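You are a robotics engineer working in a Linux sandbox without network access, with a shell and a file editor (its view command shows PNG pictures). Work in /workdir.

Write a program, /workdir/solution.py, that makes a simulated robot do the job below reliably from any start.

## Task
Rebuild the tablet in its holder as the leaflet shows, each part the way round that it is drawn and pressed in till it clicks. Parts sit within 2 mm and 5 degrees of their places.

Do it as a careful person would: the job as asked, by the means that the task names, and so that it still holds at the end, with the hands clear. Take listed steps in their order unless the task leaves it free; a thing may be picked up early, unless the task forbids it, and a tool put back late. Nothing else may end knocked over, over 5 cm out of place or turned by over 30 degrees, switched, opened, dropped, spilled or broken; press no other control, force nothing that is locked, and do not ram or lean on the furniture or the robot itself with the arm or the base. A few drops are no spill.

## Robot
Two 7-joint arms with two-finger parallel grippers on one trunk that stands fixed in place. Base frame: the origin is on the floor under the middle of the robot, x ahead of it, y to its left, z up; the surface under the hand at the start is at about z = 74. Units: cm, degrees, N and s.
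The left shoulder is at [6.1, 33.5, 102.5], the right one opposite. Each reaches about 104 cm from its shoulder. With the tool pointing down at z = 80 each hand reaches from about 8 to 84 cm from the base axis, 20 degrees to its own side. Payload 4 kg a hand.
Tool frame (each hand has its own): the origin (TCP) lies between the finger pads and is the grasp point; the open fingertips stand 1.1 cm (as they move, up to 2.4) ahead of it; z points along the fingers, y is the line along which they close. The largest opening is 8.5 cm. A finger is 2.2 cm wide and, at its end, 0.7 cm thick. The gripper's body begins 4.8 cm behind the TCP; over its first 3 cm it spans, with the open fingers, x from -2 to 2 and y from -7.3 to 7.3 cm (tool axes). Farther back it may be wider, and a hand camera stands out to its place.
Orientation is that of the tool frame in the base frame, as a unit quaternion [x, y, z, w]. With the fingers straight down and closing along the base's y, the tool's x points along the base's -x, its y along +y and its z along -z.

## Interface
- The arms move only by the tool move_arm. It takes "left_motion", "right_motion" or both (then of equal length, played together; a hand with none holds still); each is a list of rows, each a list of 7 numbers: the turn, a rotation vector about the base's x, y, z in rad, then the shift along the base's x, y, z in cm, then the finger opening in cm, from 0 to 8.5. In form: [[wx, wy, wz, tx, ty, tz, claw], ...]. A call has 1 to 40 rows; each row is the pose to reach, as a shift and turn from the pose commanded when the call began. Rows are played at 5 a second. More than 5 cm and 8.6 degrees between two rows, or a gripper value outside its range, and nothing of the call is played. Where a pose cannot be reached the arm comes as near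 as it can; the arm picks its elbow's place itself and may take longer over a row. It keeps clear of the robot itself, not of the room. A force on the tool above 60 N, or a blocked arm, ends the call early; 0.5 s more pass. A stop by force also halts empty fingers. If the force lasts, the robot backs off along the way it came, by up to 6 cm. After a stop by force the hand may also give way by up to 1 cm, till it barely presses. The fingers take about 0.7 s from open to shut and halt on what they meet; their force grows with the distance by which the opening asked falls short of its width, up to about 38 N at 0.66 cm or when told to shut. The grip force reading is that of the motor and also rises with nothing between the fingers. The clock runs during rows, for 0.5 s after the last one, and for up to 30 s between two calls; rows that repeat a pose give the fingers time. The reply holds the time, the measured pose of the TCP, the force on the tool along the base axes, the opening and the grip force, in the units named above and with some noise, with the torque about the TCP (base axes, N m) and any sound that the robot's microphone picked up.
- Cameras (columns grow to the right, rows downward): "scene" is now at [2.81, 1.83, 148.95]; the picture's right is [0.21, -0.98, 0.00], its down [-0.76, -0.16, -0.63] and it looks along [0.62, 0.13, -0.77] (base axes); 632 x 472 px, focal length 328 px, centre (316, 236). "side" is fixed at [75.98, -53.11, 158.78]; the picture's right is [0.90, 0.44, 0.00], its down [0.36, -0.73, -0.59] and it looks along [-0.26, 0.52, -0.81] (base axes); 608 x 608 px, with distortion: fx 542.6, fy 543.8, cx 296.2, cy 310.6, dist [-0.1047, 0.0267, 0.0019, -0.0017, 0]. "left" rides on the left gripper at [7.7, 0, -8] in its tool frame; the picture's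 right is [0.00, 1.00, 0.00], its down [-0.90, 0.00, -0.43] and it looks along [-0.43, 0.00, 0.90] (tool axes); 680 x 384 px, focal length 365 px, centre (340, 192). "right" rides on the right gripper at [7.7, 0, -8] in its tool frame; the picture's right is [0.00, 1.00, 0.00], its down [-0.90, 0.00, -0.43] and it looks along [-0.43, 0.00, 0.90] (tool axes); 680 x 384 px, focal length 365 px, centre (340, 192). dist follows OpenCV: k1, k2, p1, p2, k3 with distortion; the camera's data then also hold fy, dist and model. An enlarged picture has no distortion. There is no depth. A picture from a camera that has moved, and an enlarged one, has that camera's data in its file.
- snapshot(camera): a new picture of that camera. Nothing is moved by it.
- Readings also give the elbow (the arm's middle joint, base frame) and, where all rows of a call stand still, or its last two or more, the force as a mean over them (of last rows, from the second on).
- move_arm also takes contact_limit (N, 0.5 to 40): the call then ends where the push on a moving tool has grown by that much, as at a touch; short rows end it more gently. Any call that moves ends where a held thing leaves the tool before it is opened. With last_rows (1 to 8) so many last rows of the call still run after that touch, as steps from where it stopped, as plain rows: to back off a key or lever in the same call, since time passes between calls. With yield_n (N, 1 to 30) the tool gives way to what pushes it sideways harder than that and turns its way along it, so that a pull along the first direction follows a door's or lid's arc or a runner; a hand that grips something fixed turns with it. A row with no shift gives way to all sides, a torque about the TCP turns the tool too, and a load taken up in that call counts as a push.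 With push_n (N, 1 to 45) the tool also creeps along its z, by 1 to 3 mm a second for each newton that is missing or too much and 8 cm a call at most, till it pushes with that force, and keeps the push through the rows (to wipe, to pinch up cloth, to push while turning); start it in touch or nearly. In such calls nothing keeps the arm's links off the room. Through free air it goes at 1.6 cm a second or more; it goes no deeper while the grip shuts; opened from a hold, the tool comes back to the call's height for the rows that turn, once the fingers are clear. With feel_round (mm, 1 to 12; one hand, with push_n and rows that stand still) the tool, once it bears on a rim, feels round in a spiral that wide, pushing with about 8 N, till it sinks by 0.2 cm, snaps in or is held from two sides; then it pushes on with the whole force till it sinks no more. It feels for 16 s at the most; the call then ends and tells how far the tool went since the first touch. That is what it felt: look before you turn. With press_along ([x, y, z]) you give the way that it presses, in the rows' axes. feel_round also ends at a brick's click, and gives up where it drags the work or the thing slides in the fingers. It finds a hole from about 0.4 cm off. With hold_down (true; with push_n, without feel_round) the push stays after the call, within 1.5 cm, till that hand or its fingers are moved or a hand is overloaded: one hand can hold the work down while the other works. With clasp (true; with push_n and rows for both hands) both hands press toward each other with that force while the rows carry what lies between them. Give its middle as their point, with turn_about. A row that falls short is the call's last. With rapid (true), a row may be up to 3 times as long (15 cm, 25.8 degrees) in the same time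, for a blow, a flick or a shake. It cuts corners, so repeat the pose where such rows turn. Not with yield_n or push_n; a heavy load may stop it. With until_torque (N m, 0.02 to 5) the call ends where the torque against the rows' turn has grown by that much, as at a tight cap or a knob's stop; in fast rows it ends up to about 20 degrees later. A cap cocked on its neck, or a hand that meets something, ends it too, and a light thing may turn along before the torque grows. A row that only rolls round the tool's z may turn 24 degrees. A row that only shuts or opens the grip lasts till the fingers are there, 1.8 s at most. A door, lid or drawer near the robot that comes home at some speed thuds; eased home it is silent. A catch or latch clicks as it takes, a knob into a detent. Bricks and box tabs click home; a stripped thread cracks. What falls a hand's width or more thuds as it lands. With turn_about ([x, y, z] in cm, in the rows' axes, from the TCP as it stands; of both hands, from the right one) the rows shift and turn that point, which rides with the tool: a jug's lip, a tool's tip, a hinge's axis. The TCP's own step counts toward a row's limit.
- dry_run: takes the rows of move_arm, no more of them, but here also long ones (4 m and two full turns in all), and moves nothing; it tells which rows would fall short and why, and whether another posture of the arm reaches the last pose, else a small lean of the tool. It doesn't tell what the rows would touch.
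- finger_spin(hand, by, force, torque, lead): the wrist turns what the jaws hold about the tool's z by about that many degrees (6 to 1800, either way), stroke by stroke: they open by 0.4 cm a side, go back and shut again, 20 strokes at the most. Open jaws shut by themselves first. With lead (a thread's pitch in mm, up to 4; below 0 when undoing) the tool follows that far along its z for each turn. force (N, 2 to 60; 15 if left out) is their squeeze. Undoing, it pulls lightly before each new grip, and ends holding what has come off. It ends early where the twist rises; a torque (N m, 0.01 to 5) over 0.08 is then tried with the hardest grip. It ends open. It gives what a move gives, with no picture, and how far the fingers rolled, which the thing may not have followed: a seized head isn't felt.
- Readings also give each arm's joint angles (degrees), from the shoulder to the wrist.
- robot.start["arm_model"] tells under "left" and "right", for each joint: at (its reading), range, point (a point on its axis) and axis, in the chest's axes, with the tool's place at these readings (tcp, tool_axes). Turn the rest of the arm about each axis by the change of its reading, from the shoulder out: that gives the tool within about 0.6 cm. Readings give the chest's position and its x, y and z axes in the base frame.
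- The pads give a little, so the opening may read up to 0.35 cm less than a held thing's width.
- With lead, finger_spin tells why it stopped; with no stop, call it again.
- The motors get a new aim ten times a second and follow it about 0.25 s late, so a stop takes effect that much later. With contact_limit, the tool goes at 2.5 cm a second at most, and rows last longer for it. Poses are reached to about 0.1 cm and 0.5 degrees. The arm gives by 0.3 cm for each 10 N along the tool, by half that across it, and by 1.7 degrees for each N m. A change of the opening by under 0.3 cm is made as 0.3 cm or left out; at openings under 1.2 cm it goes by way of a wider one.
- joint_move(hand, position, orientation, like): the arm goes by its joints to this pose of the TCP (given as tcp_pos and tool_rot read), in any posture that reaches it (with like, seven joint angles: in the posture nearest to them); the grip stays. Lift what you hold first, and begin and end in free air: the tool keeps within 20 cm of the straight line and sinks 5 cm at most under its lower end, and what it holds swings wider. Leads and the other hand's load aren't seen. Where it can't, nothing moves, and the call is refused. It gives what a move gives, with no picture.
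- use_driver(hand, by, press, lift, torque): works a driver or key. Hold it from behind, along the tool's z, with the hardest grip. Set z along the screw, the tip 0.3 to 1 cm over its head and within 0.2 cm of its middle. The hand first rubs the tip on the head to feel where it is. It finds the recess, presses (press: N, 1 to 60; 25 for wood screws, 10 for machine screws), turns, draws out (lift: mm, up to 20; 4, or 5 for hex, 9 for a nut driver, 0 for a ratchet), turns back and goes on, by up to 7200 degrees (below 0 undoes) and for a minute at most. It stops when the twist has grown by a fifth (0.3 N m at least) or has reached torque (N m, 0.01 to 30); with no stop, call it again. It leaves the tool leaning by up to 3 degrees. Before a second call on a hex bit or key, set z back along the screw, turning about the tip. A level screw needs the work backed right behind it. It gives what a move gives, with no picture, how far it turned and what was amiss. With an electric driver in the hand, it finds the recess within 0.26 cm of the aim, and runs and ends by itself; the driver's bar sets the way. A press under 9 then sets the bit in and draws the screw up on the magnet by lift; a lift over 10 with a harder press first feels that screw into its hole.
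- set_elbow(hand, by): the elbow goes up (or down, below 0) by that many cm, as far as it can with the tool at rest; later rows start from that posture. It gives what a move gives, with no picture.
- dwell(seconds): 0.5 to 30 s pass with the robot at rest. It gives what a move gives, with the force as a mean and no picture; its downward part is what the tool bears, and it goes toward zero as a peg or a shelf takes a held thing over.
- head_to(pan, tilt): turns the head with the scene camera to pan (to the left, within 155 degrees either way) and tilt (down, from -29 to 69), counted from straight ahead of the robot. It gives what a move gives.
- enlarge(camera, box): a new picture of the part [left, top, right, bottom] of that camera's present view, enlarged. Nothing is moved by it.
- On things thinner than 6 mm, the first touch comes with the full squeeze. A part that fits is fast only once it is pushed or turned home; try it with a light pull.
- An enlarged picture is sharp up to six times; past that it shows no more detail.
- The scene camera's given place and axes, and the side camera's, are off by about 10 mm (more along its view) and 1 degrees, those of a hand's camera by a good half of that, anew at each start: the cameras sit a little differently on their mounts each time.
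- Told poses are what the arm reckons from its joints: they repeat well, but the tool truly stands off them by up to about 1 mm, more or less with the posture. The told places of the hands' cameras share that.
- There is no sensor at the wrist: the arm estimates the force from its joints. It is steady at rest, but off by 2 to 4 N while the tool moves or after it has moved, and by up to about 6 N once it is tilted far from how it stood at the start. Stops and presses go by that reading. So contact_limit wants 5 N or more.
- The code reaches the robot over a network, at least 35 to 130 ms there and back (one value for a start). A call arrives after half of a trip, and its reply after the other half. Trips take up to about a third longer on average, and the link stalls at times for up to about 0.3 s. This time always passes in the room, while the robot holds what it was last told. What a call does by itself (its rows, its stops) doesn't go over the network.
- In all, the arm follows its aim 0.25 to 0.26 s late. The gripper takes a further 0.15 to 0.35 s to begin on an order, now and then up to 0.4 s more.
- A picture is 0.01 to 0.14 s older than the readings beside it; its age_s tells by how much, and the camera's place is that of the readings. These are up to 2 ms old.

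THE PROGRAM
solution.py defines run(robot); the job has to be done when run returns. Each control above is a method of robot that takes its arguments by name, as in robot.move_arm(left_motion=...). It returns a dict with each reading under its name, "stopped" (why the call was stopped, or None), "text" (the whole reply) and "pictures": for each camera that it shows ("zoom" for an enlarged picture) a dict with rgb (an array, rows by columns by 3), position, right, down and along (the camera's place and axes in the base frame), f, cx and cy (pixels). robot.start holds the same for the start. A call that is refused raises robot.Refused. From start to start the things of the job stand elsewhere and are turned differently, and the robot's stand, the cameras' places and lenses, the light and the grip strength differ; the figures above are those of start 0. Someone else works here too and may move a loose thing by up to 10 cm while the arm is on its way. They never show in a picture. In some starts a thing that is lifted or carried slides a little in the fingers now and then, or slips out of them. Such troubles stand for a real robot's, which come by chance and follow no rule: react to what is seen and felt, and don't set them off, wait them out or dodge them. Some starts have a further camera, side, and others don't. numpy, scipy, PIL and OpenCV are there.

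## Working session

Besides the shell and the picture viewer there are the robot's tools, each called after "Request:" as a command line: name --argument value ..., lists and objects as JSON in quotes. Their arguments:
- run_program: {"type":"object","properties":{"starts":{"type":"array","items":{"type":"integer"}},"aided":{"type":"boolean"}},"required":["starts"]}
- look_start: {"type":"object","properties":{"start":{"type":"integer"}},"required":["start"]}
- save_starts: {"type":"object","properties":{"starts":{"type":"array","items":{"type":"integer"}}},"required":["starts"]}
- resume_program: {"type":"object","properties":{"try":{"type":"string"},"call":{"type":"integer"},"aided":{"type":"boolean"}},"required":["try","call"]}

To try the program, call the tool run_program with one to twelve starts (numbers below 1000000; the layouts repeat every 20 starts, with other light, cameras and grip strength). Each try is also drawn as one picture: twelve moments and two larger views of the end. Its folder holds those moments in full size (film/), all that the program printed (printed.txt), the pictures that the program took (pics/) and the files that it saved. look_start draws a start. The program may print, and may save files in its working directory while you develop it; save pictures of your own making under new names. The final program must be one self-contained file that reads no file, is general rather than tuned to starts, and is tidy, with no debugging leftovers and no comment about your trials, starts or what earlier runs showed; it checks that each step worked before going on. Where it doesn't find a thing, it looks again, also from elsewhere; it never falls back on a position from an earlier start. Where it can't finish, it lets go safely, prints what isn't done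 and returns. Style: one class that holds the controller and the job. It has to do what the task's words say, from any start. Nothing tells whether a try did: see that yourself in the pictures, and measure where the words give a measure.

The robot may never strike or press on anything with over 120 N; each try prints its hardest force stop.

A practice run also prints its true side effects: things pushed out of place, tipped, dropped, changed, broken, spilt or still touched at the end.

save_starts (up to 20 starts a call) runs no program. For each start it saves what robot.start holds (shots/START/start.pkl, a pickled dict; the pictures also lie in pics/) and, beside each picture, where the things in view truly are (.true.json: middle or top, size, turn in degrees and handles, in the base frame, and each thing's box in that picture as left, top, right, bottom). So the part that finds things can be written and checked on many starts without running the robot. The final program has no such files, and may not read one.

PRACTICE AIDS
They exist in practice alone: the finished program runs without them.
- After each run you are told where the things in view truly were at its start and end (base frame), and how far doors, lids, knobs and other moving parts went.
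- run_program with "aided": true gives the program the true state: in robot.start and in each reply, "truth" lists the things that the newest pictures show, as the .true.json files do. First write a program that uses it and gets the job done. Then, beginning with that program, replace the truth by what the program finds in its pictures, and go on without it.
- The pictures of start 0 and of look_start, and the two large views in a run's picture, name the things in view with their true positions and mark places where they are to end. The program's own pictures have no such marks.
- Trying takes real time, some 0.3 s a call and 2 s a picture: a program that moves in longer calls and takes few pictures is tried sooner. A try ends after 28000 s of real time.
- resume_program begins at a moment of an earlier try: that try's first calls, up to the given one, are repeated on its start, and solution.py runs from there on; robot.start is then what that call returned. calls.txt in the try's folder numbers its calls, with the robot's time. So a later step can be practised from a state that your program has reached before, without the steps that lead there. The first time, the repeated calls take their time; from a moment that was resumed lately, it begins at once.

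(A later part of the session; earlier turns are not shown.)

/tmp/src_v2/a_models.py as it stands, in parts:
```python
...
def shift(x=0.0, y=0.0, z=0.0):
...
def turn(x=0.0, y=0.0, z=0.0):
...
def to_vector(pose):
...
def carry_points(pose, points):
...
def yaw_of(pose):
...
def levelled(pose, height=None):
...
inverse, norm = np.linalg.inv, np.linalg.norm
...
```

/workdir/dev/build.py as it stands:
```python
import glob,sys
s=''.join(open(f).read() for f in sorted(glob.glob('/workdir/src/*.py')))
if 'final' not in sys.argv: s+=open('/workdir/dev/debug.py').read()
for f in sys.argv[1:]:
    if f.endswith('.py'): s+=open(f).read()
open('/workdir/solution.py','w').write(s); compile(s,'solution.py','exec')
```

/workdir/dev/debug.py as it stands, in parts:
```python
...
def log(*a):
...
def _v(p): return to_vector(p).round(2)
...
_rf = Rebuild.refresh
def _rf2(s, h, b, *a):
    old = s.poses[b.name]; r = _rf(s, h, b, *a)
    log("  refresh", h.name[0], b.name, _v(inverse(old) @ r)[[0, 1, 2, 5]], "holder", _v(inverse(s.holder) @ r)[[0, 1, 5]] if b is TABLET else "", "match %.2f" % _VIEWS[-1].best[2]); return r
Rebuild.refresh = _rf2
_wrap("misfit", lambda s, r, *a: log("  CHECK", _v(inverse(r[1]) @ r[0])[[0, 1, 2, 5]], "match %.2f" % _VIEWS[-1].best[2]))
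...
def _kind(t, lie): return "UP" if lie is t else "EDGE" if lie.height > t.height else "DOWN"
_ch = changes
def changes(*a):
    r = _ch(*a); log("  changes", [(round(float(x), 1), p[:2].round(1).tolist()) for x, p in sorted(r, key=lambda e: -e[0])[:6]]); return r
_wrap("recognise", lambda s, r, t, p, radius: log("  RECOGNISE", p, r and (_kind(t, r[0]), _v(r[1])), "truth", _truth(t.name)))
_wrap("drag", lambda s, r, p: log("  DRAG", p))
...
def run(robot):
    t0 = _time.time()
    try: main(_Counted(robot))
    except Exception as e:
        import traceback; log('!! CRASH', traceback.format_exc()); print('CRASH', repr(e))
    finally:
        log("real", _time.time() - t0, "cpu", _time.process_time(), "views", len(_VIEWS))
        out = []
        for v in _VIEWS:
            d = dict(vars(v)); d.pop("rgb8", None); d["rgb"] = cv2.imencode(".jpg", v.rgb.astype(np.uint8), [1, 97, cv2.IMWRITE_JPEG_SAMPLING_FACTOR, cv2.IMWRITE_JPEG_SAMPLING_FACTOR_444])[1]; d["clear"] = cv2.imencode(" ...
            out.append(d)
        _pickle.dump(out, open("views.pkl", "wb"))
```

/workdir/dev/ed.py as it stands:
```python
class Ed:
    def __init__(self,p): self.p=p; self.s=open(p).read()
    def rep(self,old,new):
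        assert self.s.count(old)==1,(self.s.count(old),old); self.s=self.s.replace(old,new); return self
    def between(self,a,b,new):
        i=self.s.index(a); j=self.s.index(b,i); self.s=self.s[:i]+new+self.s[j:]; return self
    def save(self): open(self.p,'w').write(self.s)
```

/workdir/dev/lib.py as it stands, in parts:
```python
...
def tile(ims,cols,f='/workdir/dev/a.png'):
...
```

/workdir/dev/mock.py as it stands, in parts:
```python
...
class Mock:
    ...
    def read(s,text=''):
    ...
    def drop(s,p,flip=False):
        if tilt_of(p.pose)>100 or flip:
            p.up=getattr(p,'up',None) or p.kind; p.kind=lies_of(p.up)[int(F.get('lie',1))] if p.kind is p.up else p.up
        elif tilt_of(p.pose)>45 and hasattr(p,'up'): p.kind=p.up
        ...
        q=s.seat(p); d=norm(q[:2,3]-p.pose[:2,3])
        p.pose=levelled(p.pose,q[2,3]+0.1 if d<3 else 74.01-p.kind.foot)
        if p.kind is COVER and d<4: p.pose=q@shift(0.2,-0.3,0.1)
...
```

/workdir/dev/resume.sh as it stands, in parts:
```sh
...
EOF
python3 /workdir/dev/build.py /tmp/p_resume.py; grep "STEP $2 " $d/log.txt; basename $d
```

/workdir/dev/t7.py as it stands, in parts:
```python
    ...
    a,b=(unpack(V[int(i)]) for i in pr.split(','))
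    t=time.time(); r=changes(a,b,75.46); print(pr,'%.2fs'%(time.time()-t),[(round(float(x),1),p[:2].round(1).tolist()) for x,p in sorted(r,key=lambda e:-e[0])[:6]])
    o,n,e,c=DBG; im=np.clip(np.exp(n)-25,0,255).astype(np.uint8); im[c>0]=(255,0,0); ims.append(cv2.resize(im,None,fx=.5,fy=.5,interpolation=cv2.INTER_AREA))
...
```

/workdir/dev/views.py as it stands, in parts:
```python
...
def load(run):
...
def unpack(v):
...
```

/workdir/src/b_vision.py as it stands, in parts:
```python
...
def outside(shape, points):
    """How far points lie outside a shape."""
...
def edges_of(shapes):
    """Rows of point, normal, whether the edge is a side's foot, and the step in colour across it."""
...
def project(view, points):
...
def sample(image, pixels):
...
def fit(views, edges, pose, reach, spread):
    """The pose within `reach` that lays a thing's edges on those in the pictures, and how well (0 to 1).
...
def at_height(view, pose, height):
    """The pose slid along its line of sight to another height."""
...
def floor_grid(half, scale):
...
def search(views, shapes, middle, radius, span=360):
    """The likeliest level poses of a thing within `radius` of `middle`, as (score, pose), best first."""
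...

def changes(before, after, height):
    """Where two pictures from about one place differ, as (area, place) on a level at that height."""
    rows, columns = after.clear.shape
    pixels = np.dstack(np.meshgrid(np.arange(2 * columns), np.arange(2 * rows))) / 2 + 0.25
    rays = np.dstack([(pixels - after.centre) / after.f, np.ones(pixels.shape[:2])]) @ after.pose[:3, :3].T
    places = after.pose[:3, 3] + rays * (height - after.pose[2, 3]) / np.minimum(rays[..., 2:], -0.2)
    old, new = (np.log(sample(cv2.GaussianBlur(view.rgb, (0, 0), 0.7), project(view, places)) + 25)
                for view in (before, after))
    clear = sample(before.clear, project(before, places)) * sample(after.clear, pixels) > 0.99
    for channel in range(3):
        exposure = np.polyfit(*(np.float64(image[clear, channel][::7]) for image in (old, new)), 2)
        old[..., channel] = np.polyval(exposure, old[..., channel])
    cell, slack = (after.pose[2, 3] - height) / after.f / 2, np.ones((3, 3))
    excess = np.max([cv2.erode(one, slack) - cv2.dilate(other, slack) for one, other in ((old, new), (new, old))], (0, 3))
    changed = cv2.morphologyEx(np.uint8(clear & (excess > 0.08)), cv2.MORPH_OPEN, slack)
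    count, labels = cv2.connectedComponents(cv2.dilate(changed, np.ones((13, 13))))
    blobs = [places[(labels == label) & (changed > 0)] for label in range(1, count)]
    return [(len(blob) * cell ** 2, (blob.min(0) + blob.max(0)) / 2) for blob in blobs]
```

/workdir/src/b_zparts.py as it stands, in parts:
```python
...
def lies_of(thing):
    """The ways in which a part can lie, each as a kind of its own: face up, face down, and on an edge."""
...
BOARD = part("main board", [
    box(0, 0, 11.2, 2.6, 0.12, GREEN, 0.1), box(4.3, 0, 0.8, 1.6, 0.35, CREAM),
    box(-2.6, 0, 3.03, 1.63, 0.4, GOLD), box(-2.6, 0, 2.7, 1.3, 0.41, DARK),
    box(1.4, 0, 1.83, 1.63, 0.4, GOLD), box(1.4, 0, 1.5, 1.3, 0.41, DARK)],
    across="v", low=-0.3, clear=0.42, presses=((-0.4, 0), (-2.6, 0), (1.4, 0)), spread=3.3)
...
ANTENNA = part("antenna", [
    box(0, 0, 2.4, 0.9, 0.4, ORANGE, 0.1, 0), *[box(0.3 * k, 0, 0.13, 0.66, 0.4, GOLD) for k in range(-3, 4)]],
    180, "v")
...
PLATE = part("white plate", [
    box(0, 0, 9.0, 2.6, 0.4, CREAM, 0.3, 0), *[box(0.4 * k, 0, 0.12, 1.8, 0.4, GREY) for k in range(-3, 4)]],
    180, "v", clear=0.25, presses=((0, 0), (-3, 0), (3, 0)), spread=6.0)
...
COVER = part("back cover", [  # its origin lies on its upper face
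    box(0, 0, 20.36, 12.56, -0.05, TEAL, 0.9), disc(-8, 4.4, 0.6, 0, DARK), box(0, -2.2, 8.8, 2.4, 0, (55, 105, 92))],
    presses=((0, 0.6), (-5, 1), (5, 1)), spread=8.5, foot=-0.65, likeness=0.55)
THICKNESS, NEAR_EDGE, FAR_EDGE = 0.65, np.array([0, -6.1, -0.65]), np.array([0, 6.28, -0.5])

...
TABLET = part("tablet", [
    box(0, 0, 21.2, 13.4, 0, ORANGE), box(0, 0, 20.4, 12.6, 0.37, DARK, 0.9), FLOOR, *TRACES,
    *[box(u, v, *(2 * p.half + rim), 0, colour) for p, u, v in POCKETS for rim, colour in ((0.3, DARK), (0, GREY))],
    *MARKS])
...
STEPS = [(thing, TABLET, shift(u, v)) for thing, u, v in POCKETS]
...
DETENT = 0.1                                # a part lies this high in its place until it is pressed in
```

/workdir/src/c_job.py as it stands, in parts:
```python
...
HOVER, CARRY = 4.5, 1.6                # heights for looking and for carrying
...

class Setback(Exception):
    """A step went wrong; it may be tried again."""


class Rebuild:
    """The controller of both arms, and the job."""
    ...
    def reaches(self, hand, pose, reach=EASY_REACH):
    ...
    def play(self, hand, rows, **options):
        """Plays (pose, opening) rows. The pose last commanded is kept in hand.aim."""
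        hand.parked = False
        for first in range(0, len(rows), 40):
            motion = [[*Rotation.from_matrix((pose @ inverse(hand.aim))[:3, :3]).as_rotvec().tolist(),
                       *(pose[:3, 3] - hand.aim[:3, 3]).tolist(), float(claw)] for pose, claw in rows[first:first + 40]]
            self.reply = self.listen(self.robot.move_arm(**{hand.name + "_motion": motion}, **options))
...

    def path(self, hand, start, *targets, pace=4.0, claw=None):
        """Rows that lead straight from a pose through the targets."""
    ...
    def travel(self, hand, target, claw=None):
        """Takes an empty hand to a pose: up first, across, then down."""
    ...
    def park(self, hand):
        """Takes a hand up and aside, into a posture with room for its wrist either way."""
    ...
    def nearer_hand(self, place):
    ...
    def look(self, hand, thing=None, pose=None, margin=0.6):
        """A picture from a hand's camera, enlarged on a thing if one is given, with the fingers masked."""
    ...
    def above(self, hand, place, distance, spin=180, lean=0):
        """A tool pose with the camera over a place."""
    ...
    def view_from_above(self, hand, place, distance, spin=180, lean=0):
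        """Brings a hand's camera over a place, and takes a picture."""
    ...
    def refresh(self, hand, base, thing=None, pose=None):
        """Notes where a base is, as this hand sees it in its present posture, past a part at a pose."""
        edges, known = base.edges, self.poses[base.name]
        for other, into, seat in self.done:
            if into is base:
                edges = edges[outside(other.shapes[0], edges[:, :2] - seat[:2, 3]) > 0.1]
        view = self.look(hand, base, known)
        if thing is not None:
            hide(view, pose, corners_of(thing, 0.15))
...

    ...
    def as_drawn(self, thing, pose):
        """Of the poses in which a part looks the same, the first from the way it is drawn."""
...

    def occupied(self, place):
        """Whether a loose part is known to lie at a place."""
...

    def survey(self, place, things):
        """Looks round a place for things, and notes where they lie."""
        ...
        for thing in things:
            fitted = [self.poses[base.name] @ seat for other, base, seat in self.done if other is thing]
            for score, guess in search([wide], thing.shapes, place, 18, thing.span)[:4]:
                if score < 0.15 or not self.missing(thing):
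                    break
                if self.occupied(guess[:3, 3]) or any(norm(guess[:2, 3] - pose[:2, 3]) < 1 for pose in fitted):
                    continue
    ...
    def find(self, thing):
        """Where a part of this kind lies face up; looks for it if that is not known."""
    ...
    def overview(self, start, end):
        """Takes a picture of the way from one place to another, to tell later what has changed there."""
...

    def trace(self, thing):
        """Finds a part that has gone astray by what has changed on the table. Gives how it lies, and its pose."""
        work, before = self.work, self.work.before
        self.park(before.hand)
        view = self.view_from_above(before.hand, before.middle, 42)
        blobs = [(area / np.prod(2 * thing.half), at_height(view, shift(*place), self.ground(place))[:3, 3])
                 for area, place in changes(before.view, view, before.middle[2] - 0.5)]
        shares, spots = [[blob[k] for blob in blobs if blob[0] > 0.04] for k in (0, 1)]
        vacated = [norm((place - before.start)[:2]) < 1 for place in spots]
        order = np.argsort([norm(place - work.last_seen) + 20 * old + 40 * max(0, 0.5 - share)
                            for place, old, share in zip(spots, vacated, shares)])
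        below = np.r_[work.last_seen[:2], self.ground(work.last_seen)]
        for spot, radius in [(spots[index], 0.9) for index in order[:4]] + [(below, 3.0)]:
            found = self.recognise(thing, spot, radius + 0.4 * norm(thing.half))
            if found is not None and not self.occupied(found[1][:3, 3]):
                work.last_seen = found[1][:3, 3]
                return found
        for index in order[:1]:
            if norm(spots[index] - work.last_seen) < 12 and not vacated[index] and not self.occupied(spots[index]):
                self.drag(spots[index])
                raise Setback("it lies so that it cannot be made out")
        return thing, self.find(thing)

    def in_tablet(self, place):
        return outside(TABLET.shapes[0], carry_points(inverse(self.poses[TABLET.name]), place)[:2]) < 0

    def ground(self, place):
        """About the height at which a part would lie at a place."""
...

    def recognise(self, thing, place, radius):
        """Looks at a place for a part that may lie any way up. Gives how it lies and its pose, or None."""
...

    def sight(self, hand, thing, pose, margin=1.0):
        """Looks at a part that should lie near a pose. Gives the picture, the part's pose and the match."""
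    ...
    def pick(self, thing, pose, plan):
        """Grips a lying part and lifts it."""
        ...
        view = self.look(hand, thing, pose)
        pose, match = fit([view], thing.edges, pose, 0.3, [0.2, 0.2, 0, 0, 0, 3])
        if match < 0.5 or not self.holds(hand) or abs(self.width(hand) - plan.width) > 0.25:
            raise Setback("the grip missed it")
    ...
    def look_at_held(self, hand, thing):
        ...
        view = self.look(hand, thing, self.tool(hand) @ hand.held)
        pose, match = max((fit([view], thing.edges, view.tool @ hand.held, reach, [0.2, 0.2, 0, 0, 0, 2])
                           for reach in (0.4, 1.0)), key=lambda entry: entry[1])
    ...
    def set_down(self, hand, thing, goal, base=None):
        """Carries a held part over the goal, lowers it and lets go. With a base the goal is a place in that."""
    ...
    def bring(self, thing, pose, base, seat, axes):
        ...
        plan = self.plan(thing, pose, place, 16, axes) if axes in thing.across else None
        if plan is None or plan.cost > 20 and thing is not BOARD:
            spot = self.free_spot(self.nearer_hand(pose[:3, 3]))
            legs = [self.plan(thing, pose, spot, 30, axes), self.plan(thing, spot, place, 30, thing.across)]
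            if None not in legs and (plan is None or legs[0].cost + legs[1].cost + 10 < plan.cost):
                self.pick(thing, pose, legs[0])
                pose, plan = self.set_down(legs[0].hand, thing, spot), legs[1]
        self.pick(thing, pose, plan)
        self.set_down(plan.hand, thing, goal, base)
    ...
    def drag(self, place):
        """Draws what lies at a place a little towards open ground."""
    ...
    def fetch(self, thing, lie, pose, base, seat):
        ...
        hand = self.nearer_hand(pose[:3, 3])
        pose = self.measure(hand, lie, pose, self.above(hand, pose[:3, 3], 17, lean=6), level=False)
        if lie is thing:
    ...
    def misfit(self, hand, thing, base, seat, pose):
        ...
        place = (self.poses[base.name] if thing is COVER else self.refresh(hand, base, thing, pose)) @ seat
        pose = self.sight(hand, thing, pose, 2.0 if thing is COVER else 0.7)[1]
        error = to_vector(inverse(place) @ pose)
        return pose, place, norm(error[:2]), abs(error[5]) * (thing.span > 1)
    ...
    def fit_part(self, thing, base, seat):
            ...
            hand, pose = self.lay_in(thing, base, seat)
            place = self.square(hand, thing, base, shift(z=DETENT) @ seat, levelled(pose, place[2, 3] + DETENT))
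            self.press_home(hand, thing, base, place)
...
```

View /workdir/dev/a.png

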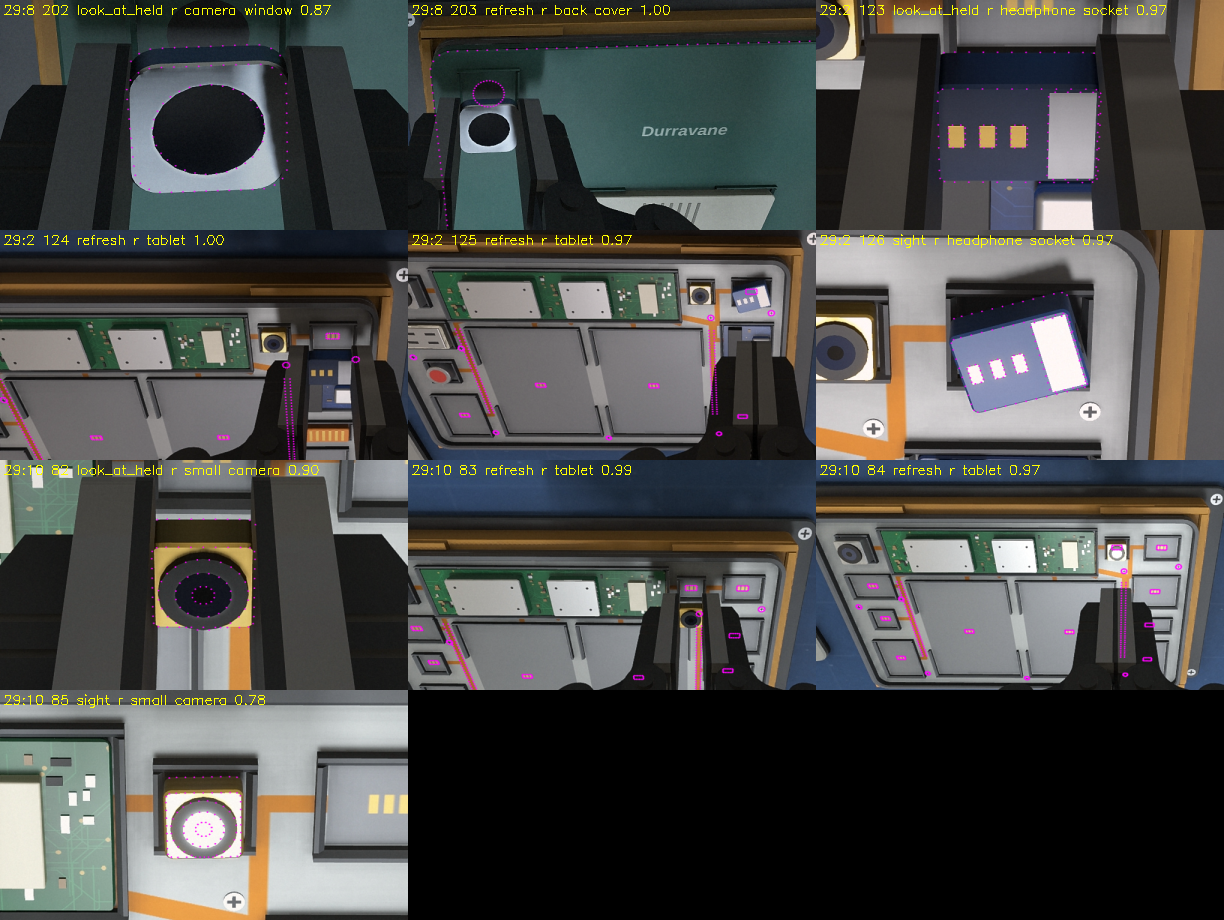

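```bash
cd /workdir && python3 - <<'E'
exec(open('/workdir/dev/views.py').read().split("if __name__")[0])
V=load('29:10'); L=[v for v in V if 'view_from' in v.tag and 414<v.t<660]
print([(v.tag.split()[0],v.tag.split()[2],v.t) for v in L])
for v in L[:4]: print(to_vector(v.tool))
E
grep -E "^ 4(1[5-9]|2[0-9]|3[0-9])\..*err" runs/029_start10/log.txt | sed -E 's/ +/ /g' | cut -c1-150
```

```text
[('100', 'r', 422.3), ('101', 'r', 424.8), ('102', 'r', 439.8), ('108', 'r', 469.0), ('113', 'l', 486.8), ('116', 'r', 505.5), ('118', 'r', 538.8), ('123', 'l', 556.0), ('128', 'r', 573.5), ('133', 'l', 590.8), ('136', 'r', 611.3), ('138', 'r', 643.6)]
[  61.2     -2.28   109.24  -177.937    0.198   -4.908]
[  46.5     11.99    93.52  -179.859    0.404   -0.06 ]
[  61.13    -2.32   109.18  -178.04     0.239   -5.354]
[  61.19    -2.3    109.3   -177.828    0.227   -5.247]
 417.7 ['park'] l err [-0.01 0.05 0.04] F [-0.2 0.5 -2.4] w 0.0 34.4 q [-57 13 -48 101 10 70 97]
 422.3 ['view_from_above'] r err [0.03 0.04 0.02] F [-0.7 0.8 -0.8] w 8.52 0.0 q [ 28 48 -4 25 3 104 -30]
 424.8 ['view_from_above'] r err [-0.05 -0.02 -0. ] F [ 1.3 0.1 -0.6] w 8.52 0.0 q [ 46 46 -5 58 3 76 -50]
 426.5 ['release'] r err [-0.03 -0.02 0.03] F [ 1.4 0.2 -0.5] w 8.52 0.1 q [ 46 46 -5 58 3 76 -50]
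 428.1 ['lift'] r err [-0.01 -0.08 0.04] F [ 0. 0. -1.] w 8.52 0.1 q [ 46 44 -4 53 3 83 -50]
 439.8 ['view_from_above'] r err [-0.04 0. -0.04] F [-1.2 0.8 -0.3] w 8.52 0.0 q [ 28 47 -4 26 3 103 -30]
```

```bash
cd /workdir && python3 dev/t7.py 29:10 100,102 100,108 100,138 100,116
```

```text
100,102 0.58s [(1.3, [67.0, 4.2]), (0.4, [66.3, 18.4]), (0.3, [57.0, 1.5]), (0.2, [65.7, 1.8]), (0.2, [67.3, 13.6]), (0.1, [67.3, 8.6])]
100,108 0.45s [(0.5, [66.3, 18.5]), (0.3, [53.9, 17.1]), (0.2, [67.0, 2.6]), (0.2, [62.7, 1.8]), (0.1, [67.3, 21.4]), (0.0, [67.2, 13.3])]
100,138 0.43s [(2.2, [66.8, 5.6]), (1.7, [66.9, 19.5]), (0.3, [53.8, 8.8]), (0.2, [67.2, 13.5]), (0.1, [66.9, 10.1]), (0.1, [66.0, 2.2])]
100,116 0.47s [(0.1, [61.9, 1.9]), (0.0, [57.5, -25.6]), (0.0, [67.3, 21.6])]
```

View /workdir/dev/a.png

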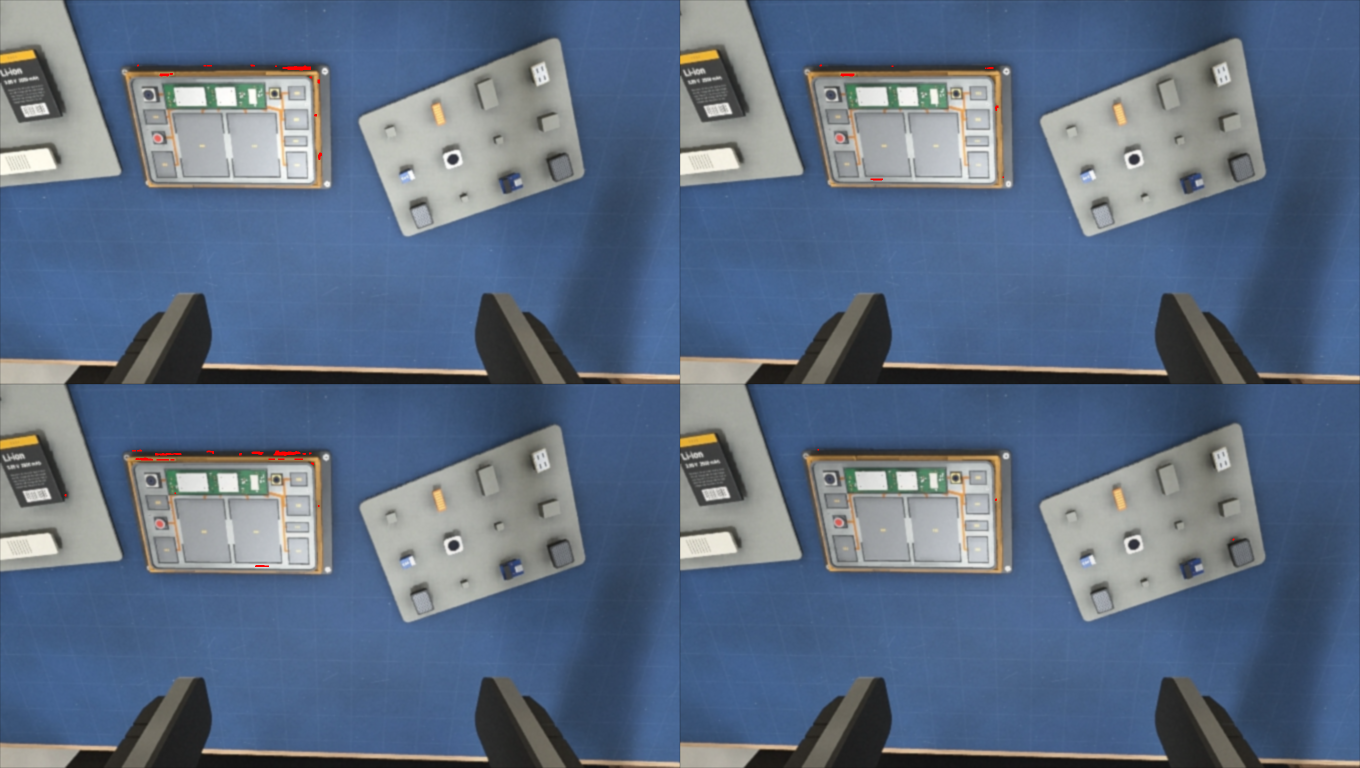

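```bash
cd /workdir && cp -r src /tmp/src_v3 && python3 - <<'E'
exec(open('dev/ed.py').read())
e=Ed('src/b_vision.py')
e.s=e.s[:e.s.index("def changes(")]+'''def changes(before, after, height):
    """The patches, on a level at that height, in which two pictures from about one place differ.

    Also notes in the later picture where all is as it was.
    """
    rows, columns = after.clear.shape
    pixels = np.dstack(np.meshgrid(np.arange(2 * columns), np.arange(2 * rows))) / 2 + 0.25
    rays = np.dstack([(pixels - after.centre) / after.f, np.ones(pixels.shape[:2])]) @ after.pose[:3, :3].T
    places = after.pose[:3, 3] + rays * (height - after.pose[2, 3]) / np.minimum(rays[..., 2:], -0.2)
    old, new = (np.log(sample(cv2.GaussianBlur(view.rgb, (0, 0), 0.8), project(view, places)) + 25)
                for view in (before, after))
    clear = sample(before.clear, project(before, places)) * sample(after.clear, pixels) > 0.99
    for channel in range(3):
        exposure = np.polyfit(*(np.float64(image[clear, channel][::7]) for image in (old, new)), 2)
        old[..., channel] = np.polyval(exposure, old[..., channel])
    cell, slack = (after.pose[2, 3] - height) / after.f / 2, np.ones((3, 3))
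    excess = np.max([cv2.erode(a, slack) - cv2.dilate(b, slack) for a, b in ((old, new), (new, old))], (0, 3))
    changed = cv2.morphologyEx(np.uint8(clear & (excess > 0.07)), cv2.MORPH_OPEN, np.ones((6, 6)))
    after.same = np.float32(clear & (cv2.dilate(changed, slack) == 0))[::2, ::2]
    count, labels = cv2.connectedComponents(cv2.dilate(changed, np.ones((13, 13))))
    patches = [places[(labels == label) & (changed > 0)] for label in range(1, count)]
    return [Record(area=len(points) * cell ** 2, place=(points.min(0) + points.max(0)) / 2,
                   radius=np.ptp(points, axis=0).max() / 2) for points in patches]
'''
e.save()
e=Ed('src/b_zparts.py')
e.rep("""THICKNESS, NEAR_EDGE""","""for ribbed in (ANTENNA, PLATE):  # evenly spaced ribs would also match one rib further on
    ribbed.edges = edges_of([*ribbed.shapes[:2], ribbed.shapes[-1]])
THICKNESS, NEAR_EDGE""")
e.save()
e=Ed('src/c_job.py')
e.rep("""*(pose[:3, 3] - hand.aim[:3, 3]).tolist(), float(claw)] for pose, claw in rows[first:first + 40]]""",
"""*(pose[:3, 3] - hand.aim[:3, 3]).tolist(), float(np.clip(claw, 0, 8.5))]
                      for pose, claw in rows[first:first + 40]]""")
e.rep("""        edges, known = base.edges, self.poses[base.name]
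""","""        edges, known = base.edges, self.poses[base.name]
        if base is BOARD:  # the shields hide too much of it
            inside = inverse(self.poses[TABLET.name]) @ known
            self.poses[base.name] = self.refresh(hand, TABLET, thing, pose) @ inside
            return self.poses[base.name]
""")
e.between("    def occupied(self, place):","    def survey(self, place","""    def occupied(self, thing, place):
        \"\"\"Whether a loose part is known to lie at a place, or a part of this kind has been fitted there.\"\"\"
        known = [(other, pose) for other, _, _ in STEPS for pose in self.loose[other.name]]
        known += [(other, self.poses[base.name] @ seat) for other, base, seat in self.done if other is thing]
        return any(outside(other.shapes[0], carry_points(inverse(pose), place)[:2]) < 0.1 for other, pose in known)

""")
e.rep("""            fitted = [self.poses[base.name] @ seat for other, base, seat in self.done if other is thing]
""","")
e.rep("if self.occupied(guess[:3, 3]) or any(norm(guess[:2, 3] - pose[:2, 3]) < 1 for pose in fitted):","if self.occupied(thing, guess[:3, 3]):")
e.between("    def trace(self, thing):","    def in_tablet(","""    def trace(self, thing):
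        \"\"\"Finds a part that has gone astray by what has changed on the table. Gives how it lies, and its pose.\"\"\"
        work, before = self.work, self.work.before
        self.park(before.hand)
        view = self.view_from_above(before.hand, before.middle, 42)
        patches = changes(before.view, view, before.middle[2] - 0.5)
        for patch in patches:
            patch.share = patch.area / np.prod(2 * thing.half)
            patch.vacated = norm((patch.place - before.start)[:2]) < 1
            patch.place = at_height(view, shift(*patch.place), self.ground(patch.place))[:3, 3]
        patches = sorted((patch for patch in patches if patch.share > 0.04), key=lambda patch: norm(
            patch.place - work.last_seen) + 20 * patch.vacated + 40 * max(0, 0.5 - patch.share))
        spots = [(patch.place, max(0.9, patch.radius - thing.half.max())) for patch in patches[:3]]
        spots.append((np.r_[work.last_seen[:2], self.ground(work.last_seen)], 3.0))
        for place, radius in spots if any(patch.vacated for patch in patches) else spots[-1:] + spots[:-1]:
            found = self.recognise(thing, place, radius + 0.4 * norm(thing.half), view)
            if found is not None:
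                work.last_seen = found[1][:3, 3]
                return found
        for patch in patches[:1]:
            if patch.share > 0.15 and not patch.vacated and not self.occupied(thing, patch.place):
                self.drag(patch.place)
                raise Setback("it lies so that it cannot be made out")
        return thing, self.find(thing)

""")
e.between("    def recognise(self","    def sight(self","""    def recognise(self, thing, place, radius, overview):
        \"\"\"Looks round a place for a part that may lie any way up. Gives how it lies and its pose, or None.\"\"\"
        hand = self.nearer_hand(place)
        self.travel(hand, self.above(hand, place, 26, lean=12), claw=8.5)
        view, found = self.look(hand, thing, shift(*place), radius + 0.5 * norm(thing.half)), []
        for lie in lies_of(thing)[:1 if thing is COVER else None]:
            for score, guess in search([view], lie.shapes, place, radius, lie.span)[:2]:
                fits = [fit([view], lie.edges, at_height(view, guess, place[2] + rise), 0.4, [1, 1, 0.3, 6, 6, 4])
                        for rise in (0, 0.8, 1.6)]
                pose, match = max(fits, key=lambda entry: entry[1])
                face = carry_points(pose, floor_grid(lie.half, 8) + [0, 0, lie.height])
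                new = 1 - sample(overview.same, project(overview, face)).mean()
                if lie is thing:
                    possible = match > 0.8 * thing.likeness and (new > 0.3 or not self.occupied(thing, pose[:3, 3]))
                else:  # a plain face is easily mistaken, as for the stand that the part came from
                    possible = new > 0.4 and norm(pose[:2, 3] - self.work.before.start[:2]) > 0.8
                quality = score + match + 0.25 * (lie is thing)
                LOGREC(thing, lie, score, match, new, possible, pose)
                found.append((quality * possible, lie, self.as_drawn(lie, levelled(pose))))
        quality, lie, pose = max(found, key=lambda entry: entry[0])
        return (lie, pose) if quality > 1.15 else None

""")
e.rep("""        pose, match = fit([view], thing.edges, pose, 0.3, [0.2, 0.2, 0, 0, 0, 3])
""","""        squared = pose @ turn(z=yaw_of(inverse(pose) @ view.tool @ inverse(plan.grip)))
        pose, match = fit([view], thing.edges, squared, 0.3, [0.2, 0.2, 0, 0, 0, 0.1])
""")
e.rep("view.tool @ hand.held, reach, [0.2, 0.2, 0, 0, 0, 2])","view.tool @ hand.held, reach, [0.2, 0.2, 0, 0, 0, 0.1])")
e.rep("""            legs = [self.plan(thing, pose, spot, 30, axes), self.plan(thing, spot, place, 30, thing.across)]
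            if None not in legs and (plan is None or legs[0].cost + legs[1].cost + 10 < plan.cost):
                self.pick(thing, pose, legs[0])
                pose, plan = self.set_down(legs[0].hand, thing, spot), legs[1]
""","""            relays = [(self.plan(thing, pose, rest, 30, axes), self.plan(thing, rest, place, 30, thing.across), rest)
                      for rest in (spot @ turn(z=yaw) for yaw in (0, 70, -70))]
            first, second, rest = min(relays, key=lambda relay: cost_of(*relay[:2]))
            if cost_of(first, second) + 10 < cost_of(plan):
                self.pick(thing, pose, first)
                pose, plan = self.set_down(first.hand, thing, rest), second
""")
e.rep("if plan is None or plan.cost > 20 and thing is not BOARD:","if cost_of(plan) > (99 if thing is BOARD else 20):")
e.rep("""        pose = self.sight(hand, thing, pose, 2.0 if thing is COVER else 0.7)[1]
""","""        pose = self.sight(hand, thing, levelled(pose, place[2, 3]), 2.0 if thing is COVER else 0.7)[1]
""")
e.rep("shift(z=DETENT) @ seat, levelled(pose, place[2, 3] + DETENT))","shift(z=DETENT) @ seat, levelled(pose, place[2, 3]))")
e.save()
e=Ed('src/b_zparts.py')
e.rep("""class Setback(""","""def cost_of(*plans):
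    return sum(np.inf if plan is None else plan.cost for plan in plans)


class Setback(""")
e.save()
e=Ed('dev/debug.py')
e.rep("[(round(float(x), 1), p[:2].round(1).tolist()) for x, p in sorted(r, key=lambda e: -e[0])[:6]]","[(round(float(p.area), 1), p.place[:2].round(1).tolist()) for p in sorted(r, key=lambda e: -e.area)[:5]]")
e.rep('lambda s, r, t, p, radius: log("  RECOGNISE"','lambda s, r, t, p, radius, o: log("  RECOGNISE"')
e.rep("_ch = changes","""def LOGREC(t, lie, score, match, new, ok, pose): log("     lie", _kind(t, lie), "%.2f %.2f new %.2f" % (score, match, new), int(ok), _v(pose).round(1))
_ch = changes""")
e.rep("""d = dict(vars(v)); d.pop("rgb8", None);""","""d = dict(vars(v)); d.pop("same", None);""")
e.rep("""def _rf2(s, h, b, *a):
    old = s.poses[b.name]; r = _rf(s, h, b, *a)
""","""def _rf2(s, h, b, *a):
    old = s.poses[b.name]; r = _rf(s, h, b, *a)
    if b is BOARD: return r
""")
e.save()
e=Ed('dev/build.py')
e.rep("if 'final' not in sys.argv: s+=","if 'final' in sys.argv: s=''.join(l for l in s.splitlines(True) if 'LOGREC' not in l)\nelse: s+=")
e.save()
e=Ed('dev/t7.py')
e.rep("[(round(float(x),1),p[:2].round(1).tolist()) for x,p in sorted(r,key=lambda e:-e[0])[:6]]","[(round(float(p.area), 1), p.place[:2].round(1).tolist()) for p in sorted(r, key=lambda e: -e.area)[:5]]")
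e.save()
E
python3 dev/t7.py 29:10 100,102 100,108 100,138 100,116;  python3 dev/t7.py 28:0 44,53 44,60 44,79
cat > dev/p_drop.py <<'E'

# practice only: lets each part fall once, somewhere on its way
_sd = Rebuild.set_down
_RNG = [None]
DROP = set(range(17))
def _sd2(s, hand, thing, goal, base=None):
    if _RNG[0] is None: _RNG[0] = np.random.default_rng(int(abs(s.holder[0, 3] + s.holder[1, 3]) * 1000))
    rng = _RNG[0]
    if len(s.done) in DROP and not hasattr(s.work, "dropped"):
        s.work.dropped = True
        place = goal if base is None else s.poses[base.name] @ goal
        height = max(hand.floor, place[2, 3]) + CARRY
        rows = s.path(hand, hand.aim, *[levelled(end, height) @ inverse(hand.held) for end in (hand.aim @ hand.held, place)], pace=3.0)
        k = int(rng.integers(0, len(rows))); pitch = rng.uniform(25, 55) if rng.random() < 0.35 else 0
        log("  FORCED DROP row", k, "of", len(rows), "pitch %.0f" % pitch)
        if pitch:
            end = shift(z=0.5) @ rows[k][0] @ turn(y=pitch)
            if not s.reaches(hand, end): end = rows[k][0]
            rows = rows[:k + 1] + s.path(hand, rows[k][0], end); k = len(rows); rows += rows[-1:] * 3
        rows = rows[:k] + [(p, hand.claw + 1.0) for p, _ in (rows + rows[-1:] * 3)[k:k + 3]]
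        s.play(hand, rows); raise Setback("dropped on purpose")
    return _sd(s, hand, thing, goal, base)
Rebuild.set_down = _sd2
ATTEMPTS = 9
E
python3 dev/build.py dev/p_drop.py && python3 dev/mock.py 9 last=5 2>&1 | tail -25
```

```text
CRASH NameError("name 'cost_of' is not defined")
seated 0 of 17 t 56.900000000000226Traceback (most recent call last):
  File "<stdin>", line 126, in <module>
  File "<string>", line 4, in rep
AssertionError: (0, 'class Setback(')
Traceback (most recent call last):
  File "/workdir/dev/t7.py", line 6, in <module>
    t=time.time(); r=changes(a,b,75.46); print(pr,'%.2fs'%(time.time()-t),[(round(float(x),1),p[:2].round(1).tolist()) for x,p in sorted(r,key=lambda e:-e[0])[:6]])
                                                                                                                                  ~~~~~~^^^^^^^^^^^^^^^^^^^^^^
  File "/workdir/dev/t7.py", line 6, in <lambda>
    t=time.time(); r=changes(a,b,75.46); print(pr,'%.2fs'%(time.time()-t),[(round(float(x),1),p[:2].round(1).tolist()) for x,p in sorted(r,key=lambda e:-e[0])[:6]])
                                                                                                                                                         ~^^^
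TypeError: 'types.SimpleNamespace' object is not subscriptable
Traceback (most recent call last):
  File "/workdir/dev/t7.py", line 6, in <module>
    t=time.time(); r=changes(a,b,75.46); print(pr,'%.2fs'%(time.time()-t),[(round(float(x),1),p[:2].round(1).tolist()) for x,p in sorted(r,key=lambda e:-e[0])[:6]])
                                                                                                                                  ~~~~~~^^^^^^^^^^^^^^^^^^^^^^
  File "/workdir/dev/t7.py", line 6, in <lambda>
    t=time.time(); r=changes(a,b,75.46); print(pr,'%.2fs'%(time.time()-t),[(round(float(x),1),p[:2].round(1).tolist()) for x,p in sorted(r,key=lambda e:-e[0])[:6]])
                                                                                                                                                         ~^^^
TypeError: 'types.SimpleNamespace' object is not subscriptable
```

```bash
cd /workdir && python3 - <<'E'
exec(open('dev/ed.py').read())
e=Ed('src/c_job.py')
e.rep("""class Setback(""","""def cost_of(*plans):
    return sum(np.inf if plan is None else plan.cost for plan in plans)


class Setback(""")
e.save()
e=Ed('dev/debug.py')
e.rep("[(round(float(x), 1), p[:2].round(1).tolist()) for x, p in sorted(r, key=lambda e: -e[0])[:6]]","[(round(float(p.area), 1), p.place[:2].round(1).tolist()) for p in sorted(r, key=lambda e: -e.area)[:5]]")
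e.rep('lambda s, r, t, p, radius: log("  RECOGNISE"','lambda s, r, t, p, radius, o: log("  RECOGNISE"')
e.rep("_ch = changes","""def LOGREC(t, lie, score, match, new, ok, pose): log("     lie", _kind(t, lie), "%.2f %.2f new %.2f" % (score, match, new), int(ok), _v(pose).round(1))
_ch = changes""")
e.rep("""d = dict(vars(v)); d.pop("rgb8", None);""","""d = dict(vars(v)); d.pop("same", None);""")
e.rep("""def _rf2(s, h, b, *a):
    old = s.poses[b.name]; r = _rf(s, h, b, *a)
""","""def _rf2(s, h, b, *a):
    old = s.poses[b.name]; r = _rf(s, h, b, *a)
    if b is BOARD: return r
""")
e.save()
e=Ed('dev/build.py')
e.rep("if 'final' not in sys.argv: s+=","if 'final' in sys.argv: s=''.join(l for l in s.splitlines(True) if 'LOGREC' not in l)\nelse: s+=")
e.save()
e=Ed('dev/t7.py')
e.rep("[(round(float(x),1),p[:2].round(1).tolist()) for x,p in sorted(r,key=lambda e:-e[0])[:6]]","[(round(float(p.area), 1), p.place[:2].round(1).tolist()) for p in sorted(r, key=lambda e: -e.area)[:5]]")
e.save()
E
python3 dev/t7.py 29:10 100,102 100,108 100,138 100,116;  python3 dev/t7.py 28:0 44,53 44,60 44,79
python3 dev/build.py dev/p_drop.py && python3 dev/mock.py 9 last=5 2>&1 | tail -25
```

```text
100,102 0.56s [(1.4, [67.0, 3.6]), (0.3, [66.2, 18.6]), (0.3, [57.1, 1.4])]
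100,108 0.39s [(0.3, [66.2, 18.5]), (0.2, [66.9, 2.3]), (0.1, [62.8, 1.8])]
100,138 0.36s [(1.4, [67.0, 4.9]), (0.4, [67.1, 8.3]), (0.2, [66.4, 21.0]), (0.1, [67.1, 13.1])]
100,116 0.42s []
44,53 0.54s [(4.8, [59.7, -22.5]), (3.7, [44.7, 7.5]), (0.3, [61.8, -21.9])]
44,60 0.38s [(4.9, [59.8, -22.5]), (3.9, [44.9, 2.2]), (0.1, [67.4, 21.0])]
44,79 0.38s [(4.9, [59.8, -22.5]), (3.9, [47.9, 11.4]), (0.2, [56.4, 1.2]), (0.2, [63.0, 1.3]), (0.1, [67.0, 14.9])]
GAVE UP small shield
large camera: dropped on purpose
small camera: dropped on purpose
small camera: it does not lie where it should
small camera: it does not lie where it should
small camera: it had to be drawn clear
small camera: it does not lie where it should
small camera: it does not lie where it should
small camera: it had to be drawn clear
small camera: it does not lie where it should
small camera: it does not lie where it should
GAVE UP small camera
white plate: dropped on purpose
camera window: dropped on purpose
camera window: it does not lie where it should
camera window: it does not lie where it should
camera window: it had to be drawn clear
camera window: it does not lie where it should
camera window: it does not lie where it should
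camera window: it had to be drawn clear
camera window: it does not lie where it should
camera window: it does not lie where it should
GAVE UP camera window
The tablet is rebuilt.
seated 4 of 17 t 906.100000000051
```

```bash
cd /workdir && grep -v "err \[" /tmp/mock9/log.txt | sed -n '/STEP 4/,/STEP 5/p' | sed -E 's/ +/ /g; s/\[ /[/g; s/array//' | cut -c1-150 | head -24; python3 - <<'E'
exec(open('/workdir/dev/views.py').read().split("if __name__")[0])
V=load('29:10'); ims=[]
for i in (100,102,108,138):
    v=unpack(V[i]); ims.append(cv2.resize(v.rgb[50:130,220:360].astype(np.uint8),None,fx=4,fy=4,interpolation=cv2.INTER_NEAREST))
tile(ims,2)
E
```

```text
 501.5 STEP 4 small camera call 415
 508.1 PLAN small camera ('right', 'cost 19.4', 'w', np.float64(1.0), 'post', ([-0.02, -16. , -0. , -180.08]))
 512.6 measured [69.99 -18. 75.52 -0. 0. -96.01] z-floor -0.44 match 1.00
 517.6 held [-0. -0. -0. -0. -0. -0.] match 1.00 w 1.0001850373910597
 517.6 FORCED DROP row 0 of 10 pitch 0
 518.7 !! fit_part dropped on purpose
 528.1 changes [(1.3, [70.0, -18.0])]
 530.0 lie UP 0.87 1.00 new 0.61 1 [70. -18. 74.3 -0. -0.2 82.3]
 530.0 lie UP -0.29 0.12 new 0.25 0 [69.9 -19. 75.8 -0.5 0.1 9.5]
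 530.0 lie DOWN 0.41 1.00 new 0.61 0 [70. -18. 74.4 1. -0.3 82.6]
 530.0 lie DOWN -0.33 0.27 new 0.52 1 [69.9 -19. 74.2 -0.1 -0. 81.7]
 530.0 lie EDGE 0.21 0.79 new 0.86 0 [70. -18.4 74.9 -0.5 0. 171.3]
 530.0 lie EDGE 0.18 0.73 new 0.48 0 [70.4 -18.2 75.7 -0.5 0.4 81.6]
 530.0 RECOGNISE [69.86 -18.25 74.16] ('UP', ([70.01, -18.02, 74.26, -0. , -0. , -97.69])) truth []
 531.3 !! fit_part it does not lie where it should
 540.7 changes [(1.3, [70.0, -18.0])]
 542.6 lie UP 0.87 1.00 new 0.61 1 [70. -18. 74.3 -0. -0.2 82.3]
 542.6 lie UP -0.29 0.12 new 0.25 0 [69.9 -19. 75.8 -0.5 0.1 9.5]
 542.6 lie DOWN 0.41 1.00 new 0.61 0 [70. -18. 74.4 1. -0.3 82.6]
 542.6 lie DOWN -0.33 0.27 new 0.52 1 [69.9 -19. 74.2 -0.1 -0. 81.7]
 542.6 lie EDGE 0.21 0.79 new 0.86 0 [70. -18.4 74.9 -0.5 0. 171.3]
 542.6 lie EDGE 0.18 0.73 new 0.48 0 [70.4 -18.2 75.7 -0.5 0.4 81.6]
 542.6 RECOGNISE [69.86 -18.25 74.16] ('UP', ([70.01, -18.02, 74.26, -0. , -0. , -97.69])) truth []
 543.9 !! fit_part it does not lie where it should
```

View /workdir/dev/a.png

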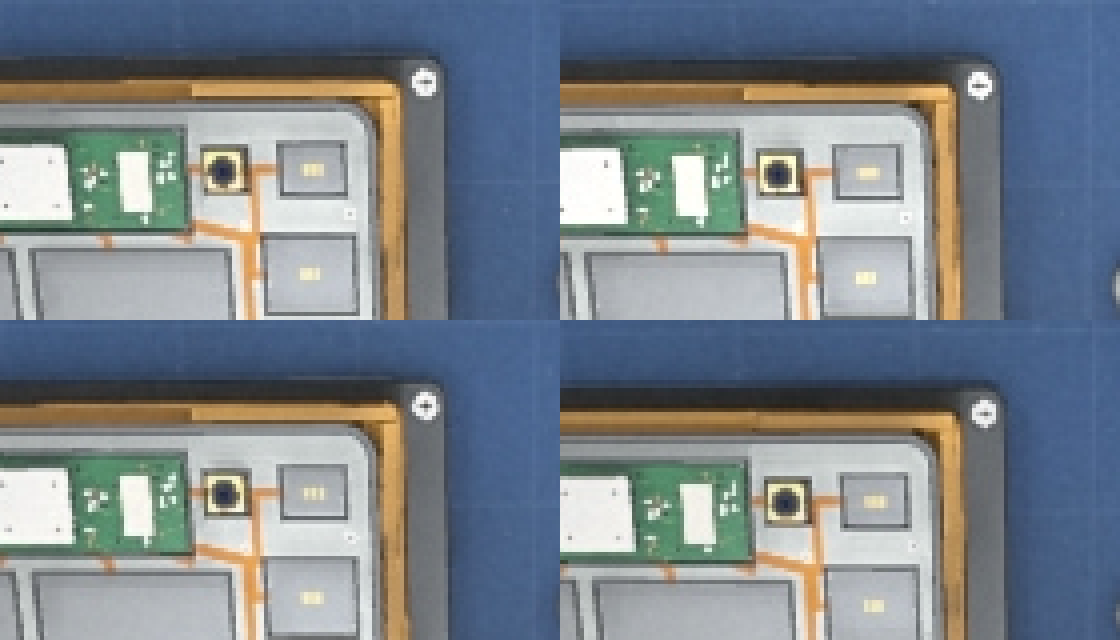

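```bash
cd /workdir && python3 - <<'E'
exec(open('dev/ed.py').read())
e=Ed('src/b_vision.py')
e.rep("""    old, new = (np.log(sample(cv2.GaussianBlur(view.rgb, (0, 0), 0.8), project(view, places)) + 25)
                for view in (before, after))
""","""    old, new = (np.log(sample(cv2.medianBlur(view.rgb, 3), project(view, places)) + 25) for view in (before, after))
""")
e.rep("np.ones((6, 6)))","np.ones((5, 5)))")
e.save()
e=Ed('src/c_job.py')
e.rep("self.above(hand, pose[:3, 3], 17, lean=6), level=False)","self.above(hand, pose[:3, 3], 18, lean=6) @ shift(3), level=False)")
e.save()
e=Ed('dev/mock.py')
e.rep("p.pose=levelled(p.pose,q[2,3]+0.1 if d<3 else 74.01-p.kind.foot)","p.pose=levelled(p.pose,q[2,3]+0.1 if d<3 else (76.3 if abs(carry_points(inverse(s.tab),p.pose[:3,3])[:2]/[10.6,6.7]).max()<1 else 74.01)-p.kind.foot)")
e.save()
E
python3 dev/t7.py 29:10 100,102 100,108 100,138 100,116;  python3 dev/t7.py 28:0 44,53 44,60 44,79
python3 dev/build.py dev/p_drop.py && python3 dev/mock.py 9 last=5 2>&1 | tail -25
```

```text
100,102 0.57s [(1.7, [67.1, 3.8]), (0.5, [66.3, 18.7]), (0.2, [57.0, 1.5]), (0.1, [53.2, 10.6])]
100,108 0.48s [(0.7, [66.3, 18.6]), (0.4, [53.8, 17.2]), (0.4, [67.0, 2.6]), (0.1, [53.3, 4.3]), (0.1, [62.8, 1.8])]
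100,138 0.42s [(3.0, [66.7, 4.6]), (1.3, [66.7, 19.4]), (0.8, [53.5, 8.8]), (0.6, [67.1, 8.3]), (0.3, [60.3, 20.5])]
100,116 0.41s [(0.6, [59.8, 4.2]), (0.2, [66.2, 4.2]), (0.1, [56.5, 5.6])]
44,53 0.52s [(5.0, [59.4, -21.9]), (3.4, [44.8, 7.5]), (0.4, [63.0, 11.9]), (0.4, [49.8, -41.3]), (0.1, [62.0, -21.8])]
44,60 0.37s [(4.7, [59.8, -22.4]), (3.5, [45.0, 2.2]), (0.2, [21.7, -53.8]), (0.2, [62.6, 18.1]), (0.2, [67.5, 21.0])]
44,79 0.36s [(4.7, [59.8, -22.4]), (4.0, [48.2, 11.2]), (0.2, [67.0, 14.9]), (0.2, [63.9, 3.5]), (0.2, [63.0, 1.4])]
main board: dropped on purpose
wide shield: dropped on purpose
small shield: dropped on purpose
large camera: dropped on purpose
small camera: dropped on purpose
white plate: dropped on purpose
camera window: dropped on purpose
The tablet is rebuilt.
seated 8 of 17 t 609.9000000000009
```

```bash
cd /workdir && python3 - <<'E'
exec(open('dev/ed.py').read())
e=Ed('src/b_vision.py')
e.rep("""    old, new = (np.log(sample(cv2.medianBlur(view.rgb, 3), project(view, places)) + 25) for view in (before, after))
""","""    old, new = (np.log(sample(cv2.GaussianBlur(view.rgb, (0, 0), 0.7), project(view, places)) + 25)
                for view in (before, after))
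""")
e.rep("/ after.f / 2, np.ones((3, 3))","/ after.f / 2, np.ones((7, 7))")
e.rep("""    excess = np.max([cv2.erode(a, slack) - cv2.dilate(b, slack) for a, b in ((old, new), (new, old))], (0, 3))
""","""    pairs = (old, new), (new, old), (-old, -new), (-new, -old)
    excess = np.max([one - cv2.dilate(other, slack) for one, other in pairs], (0, 3))
""")
e.rep("cv2.dilate(changed, slack) == 0","cv2.dilate(changed, np.ones((3, 3))) == 0")
e.save()
E
python3 dev/t7.py 29:10 100,102 100,108 100,138 100,116;  python3 dev/t7.py 28:0 44,53 44,60 44,79
python3 dev/build.py dev/p_drop.py
```

```text
100,102 0.70s [(2.2, [66.4, 3.7]), (0.6, [66.3, 18.4]), (0.4, [57.1, 1.5]), (0.1, [65.7, 13.1]), (0.1, [61.9, 1.8])]
100,108 0.56s [(0.6, [66.3, 18.5]), (0.5, [67.0, 2.5]), (0.5, [53.9, 17.1]), (0.1, [65.7, 13.2]), (0.1, [62.8, 1.8])]
100,138 0.54s [(4.3, [66.6, 6.2]), (1.8, [66.9, 19.3]), (0.5, [53.8, 8.8]), (0.1, [66.9, 11.5])]
100,116 0.48s []
44,53 0.54s [(5.0, [59.8, -22.4]), (4.6, [44.8, 7.5]), (0.3, [63.0, 12.3]), (0.1, [49.8, -41.3]), (0.1, [66.3, 21.0])]
44,60 0.47s [(5.2, [59.8, -22.4]), (4.6, [44.9, 2.2]), (0.3, [65.9, 13.6]), (0.2, [66.3, 20.7]), (0.2, [62.4, 16.3])]
44,79 0.64s [(5.3, [48.2, 11.3]), (5.2, [59.8, -22.4]), (1.4, [65.7, 13.0]), (1.2, [67.0, 20.5]), (0.2, [62.5, 10.4])]
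```

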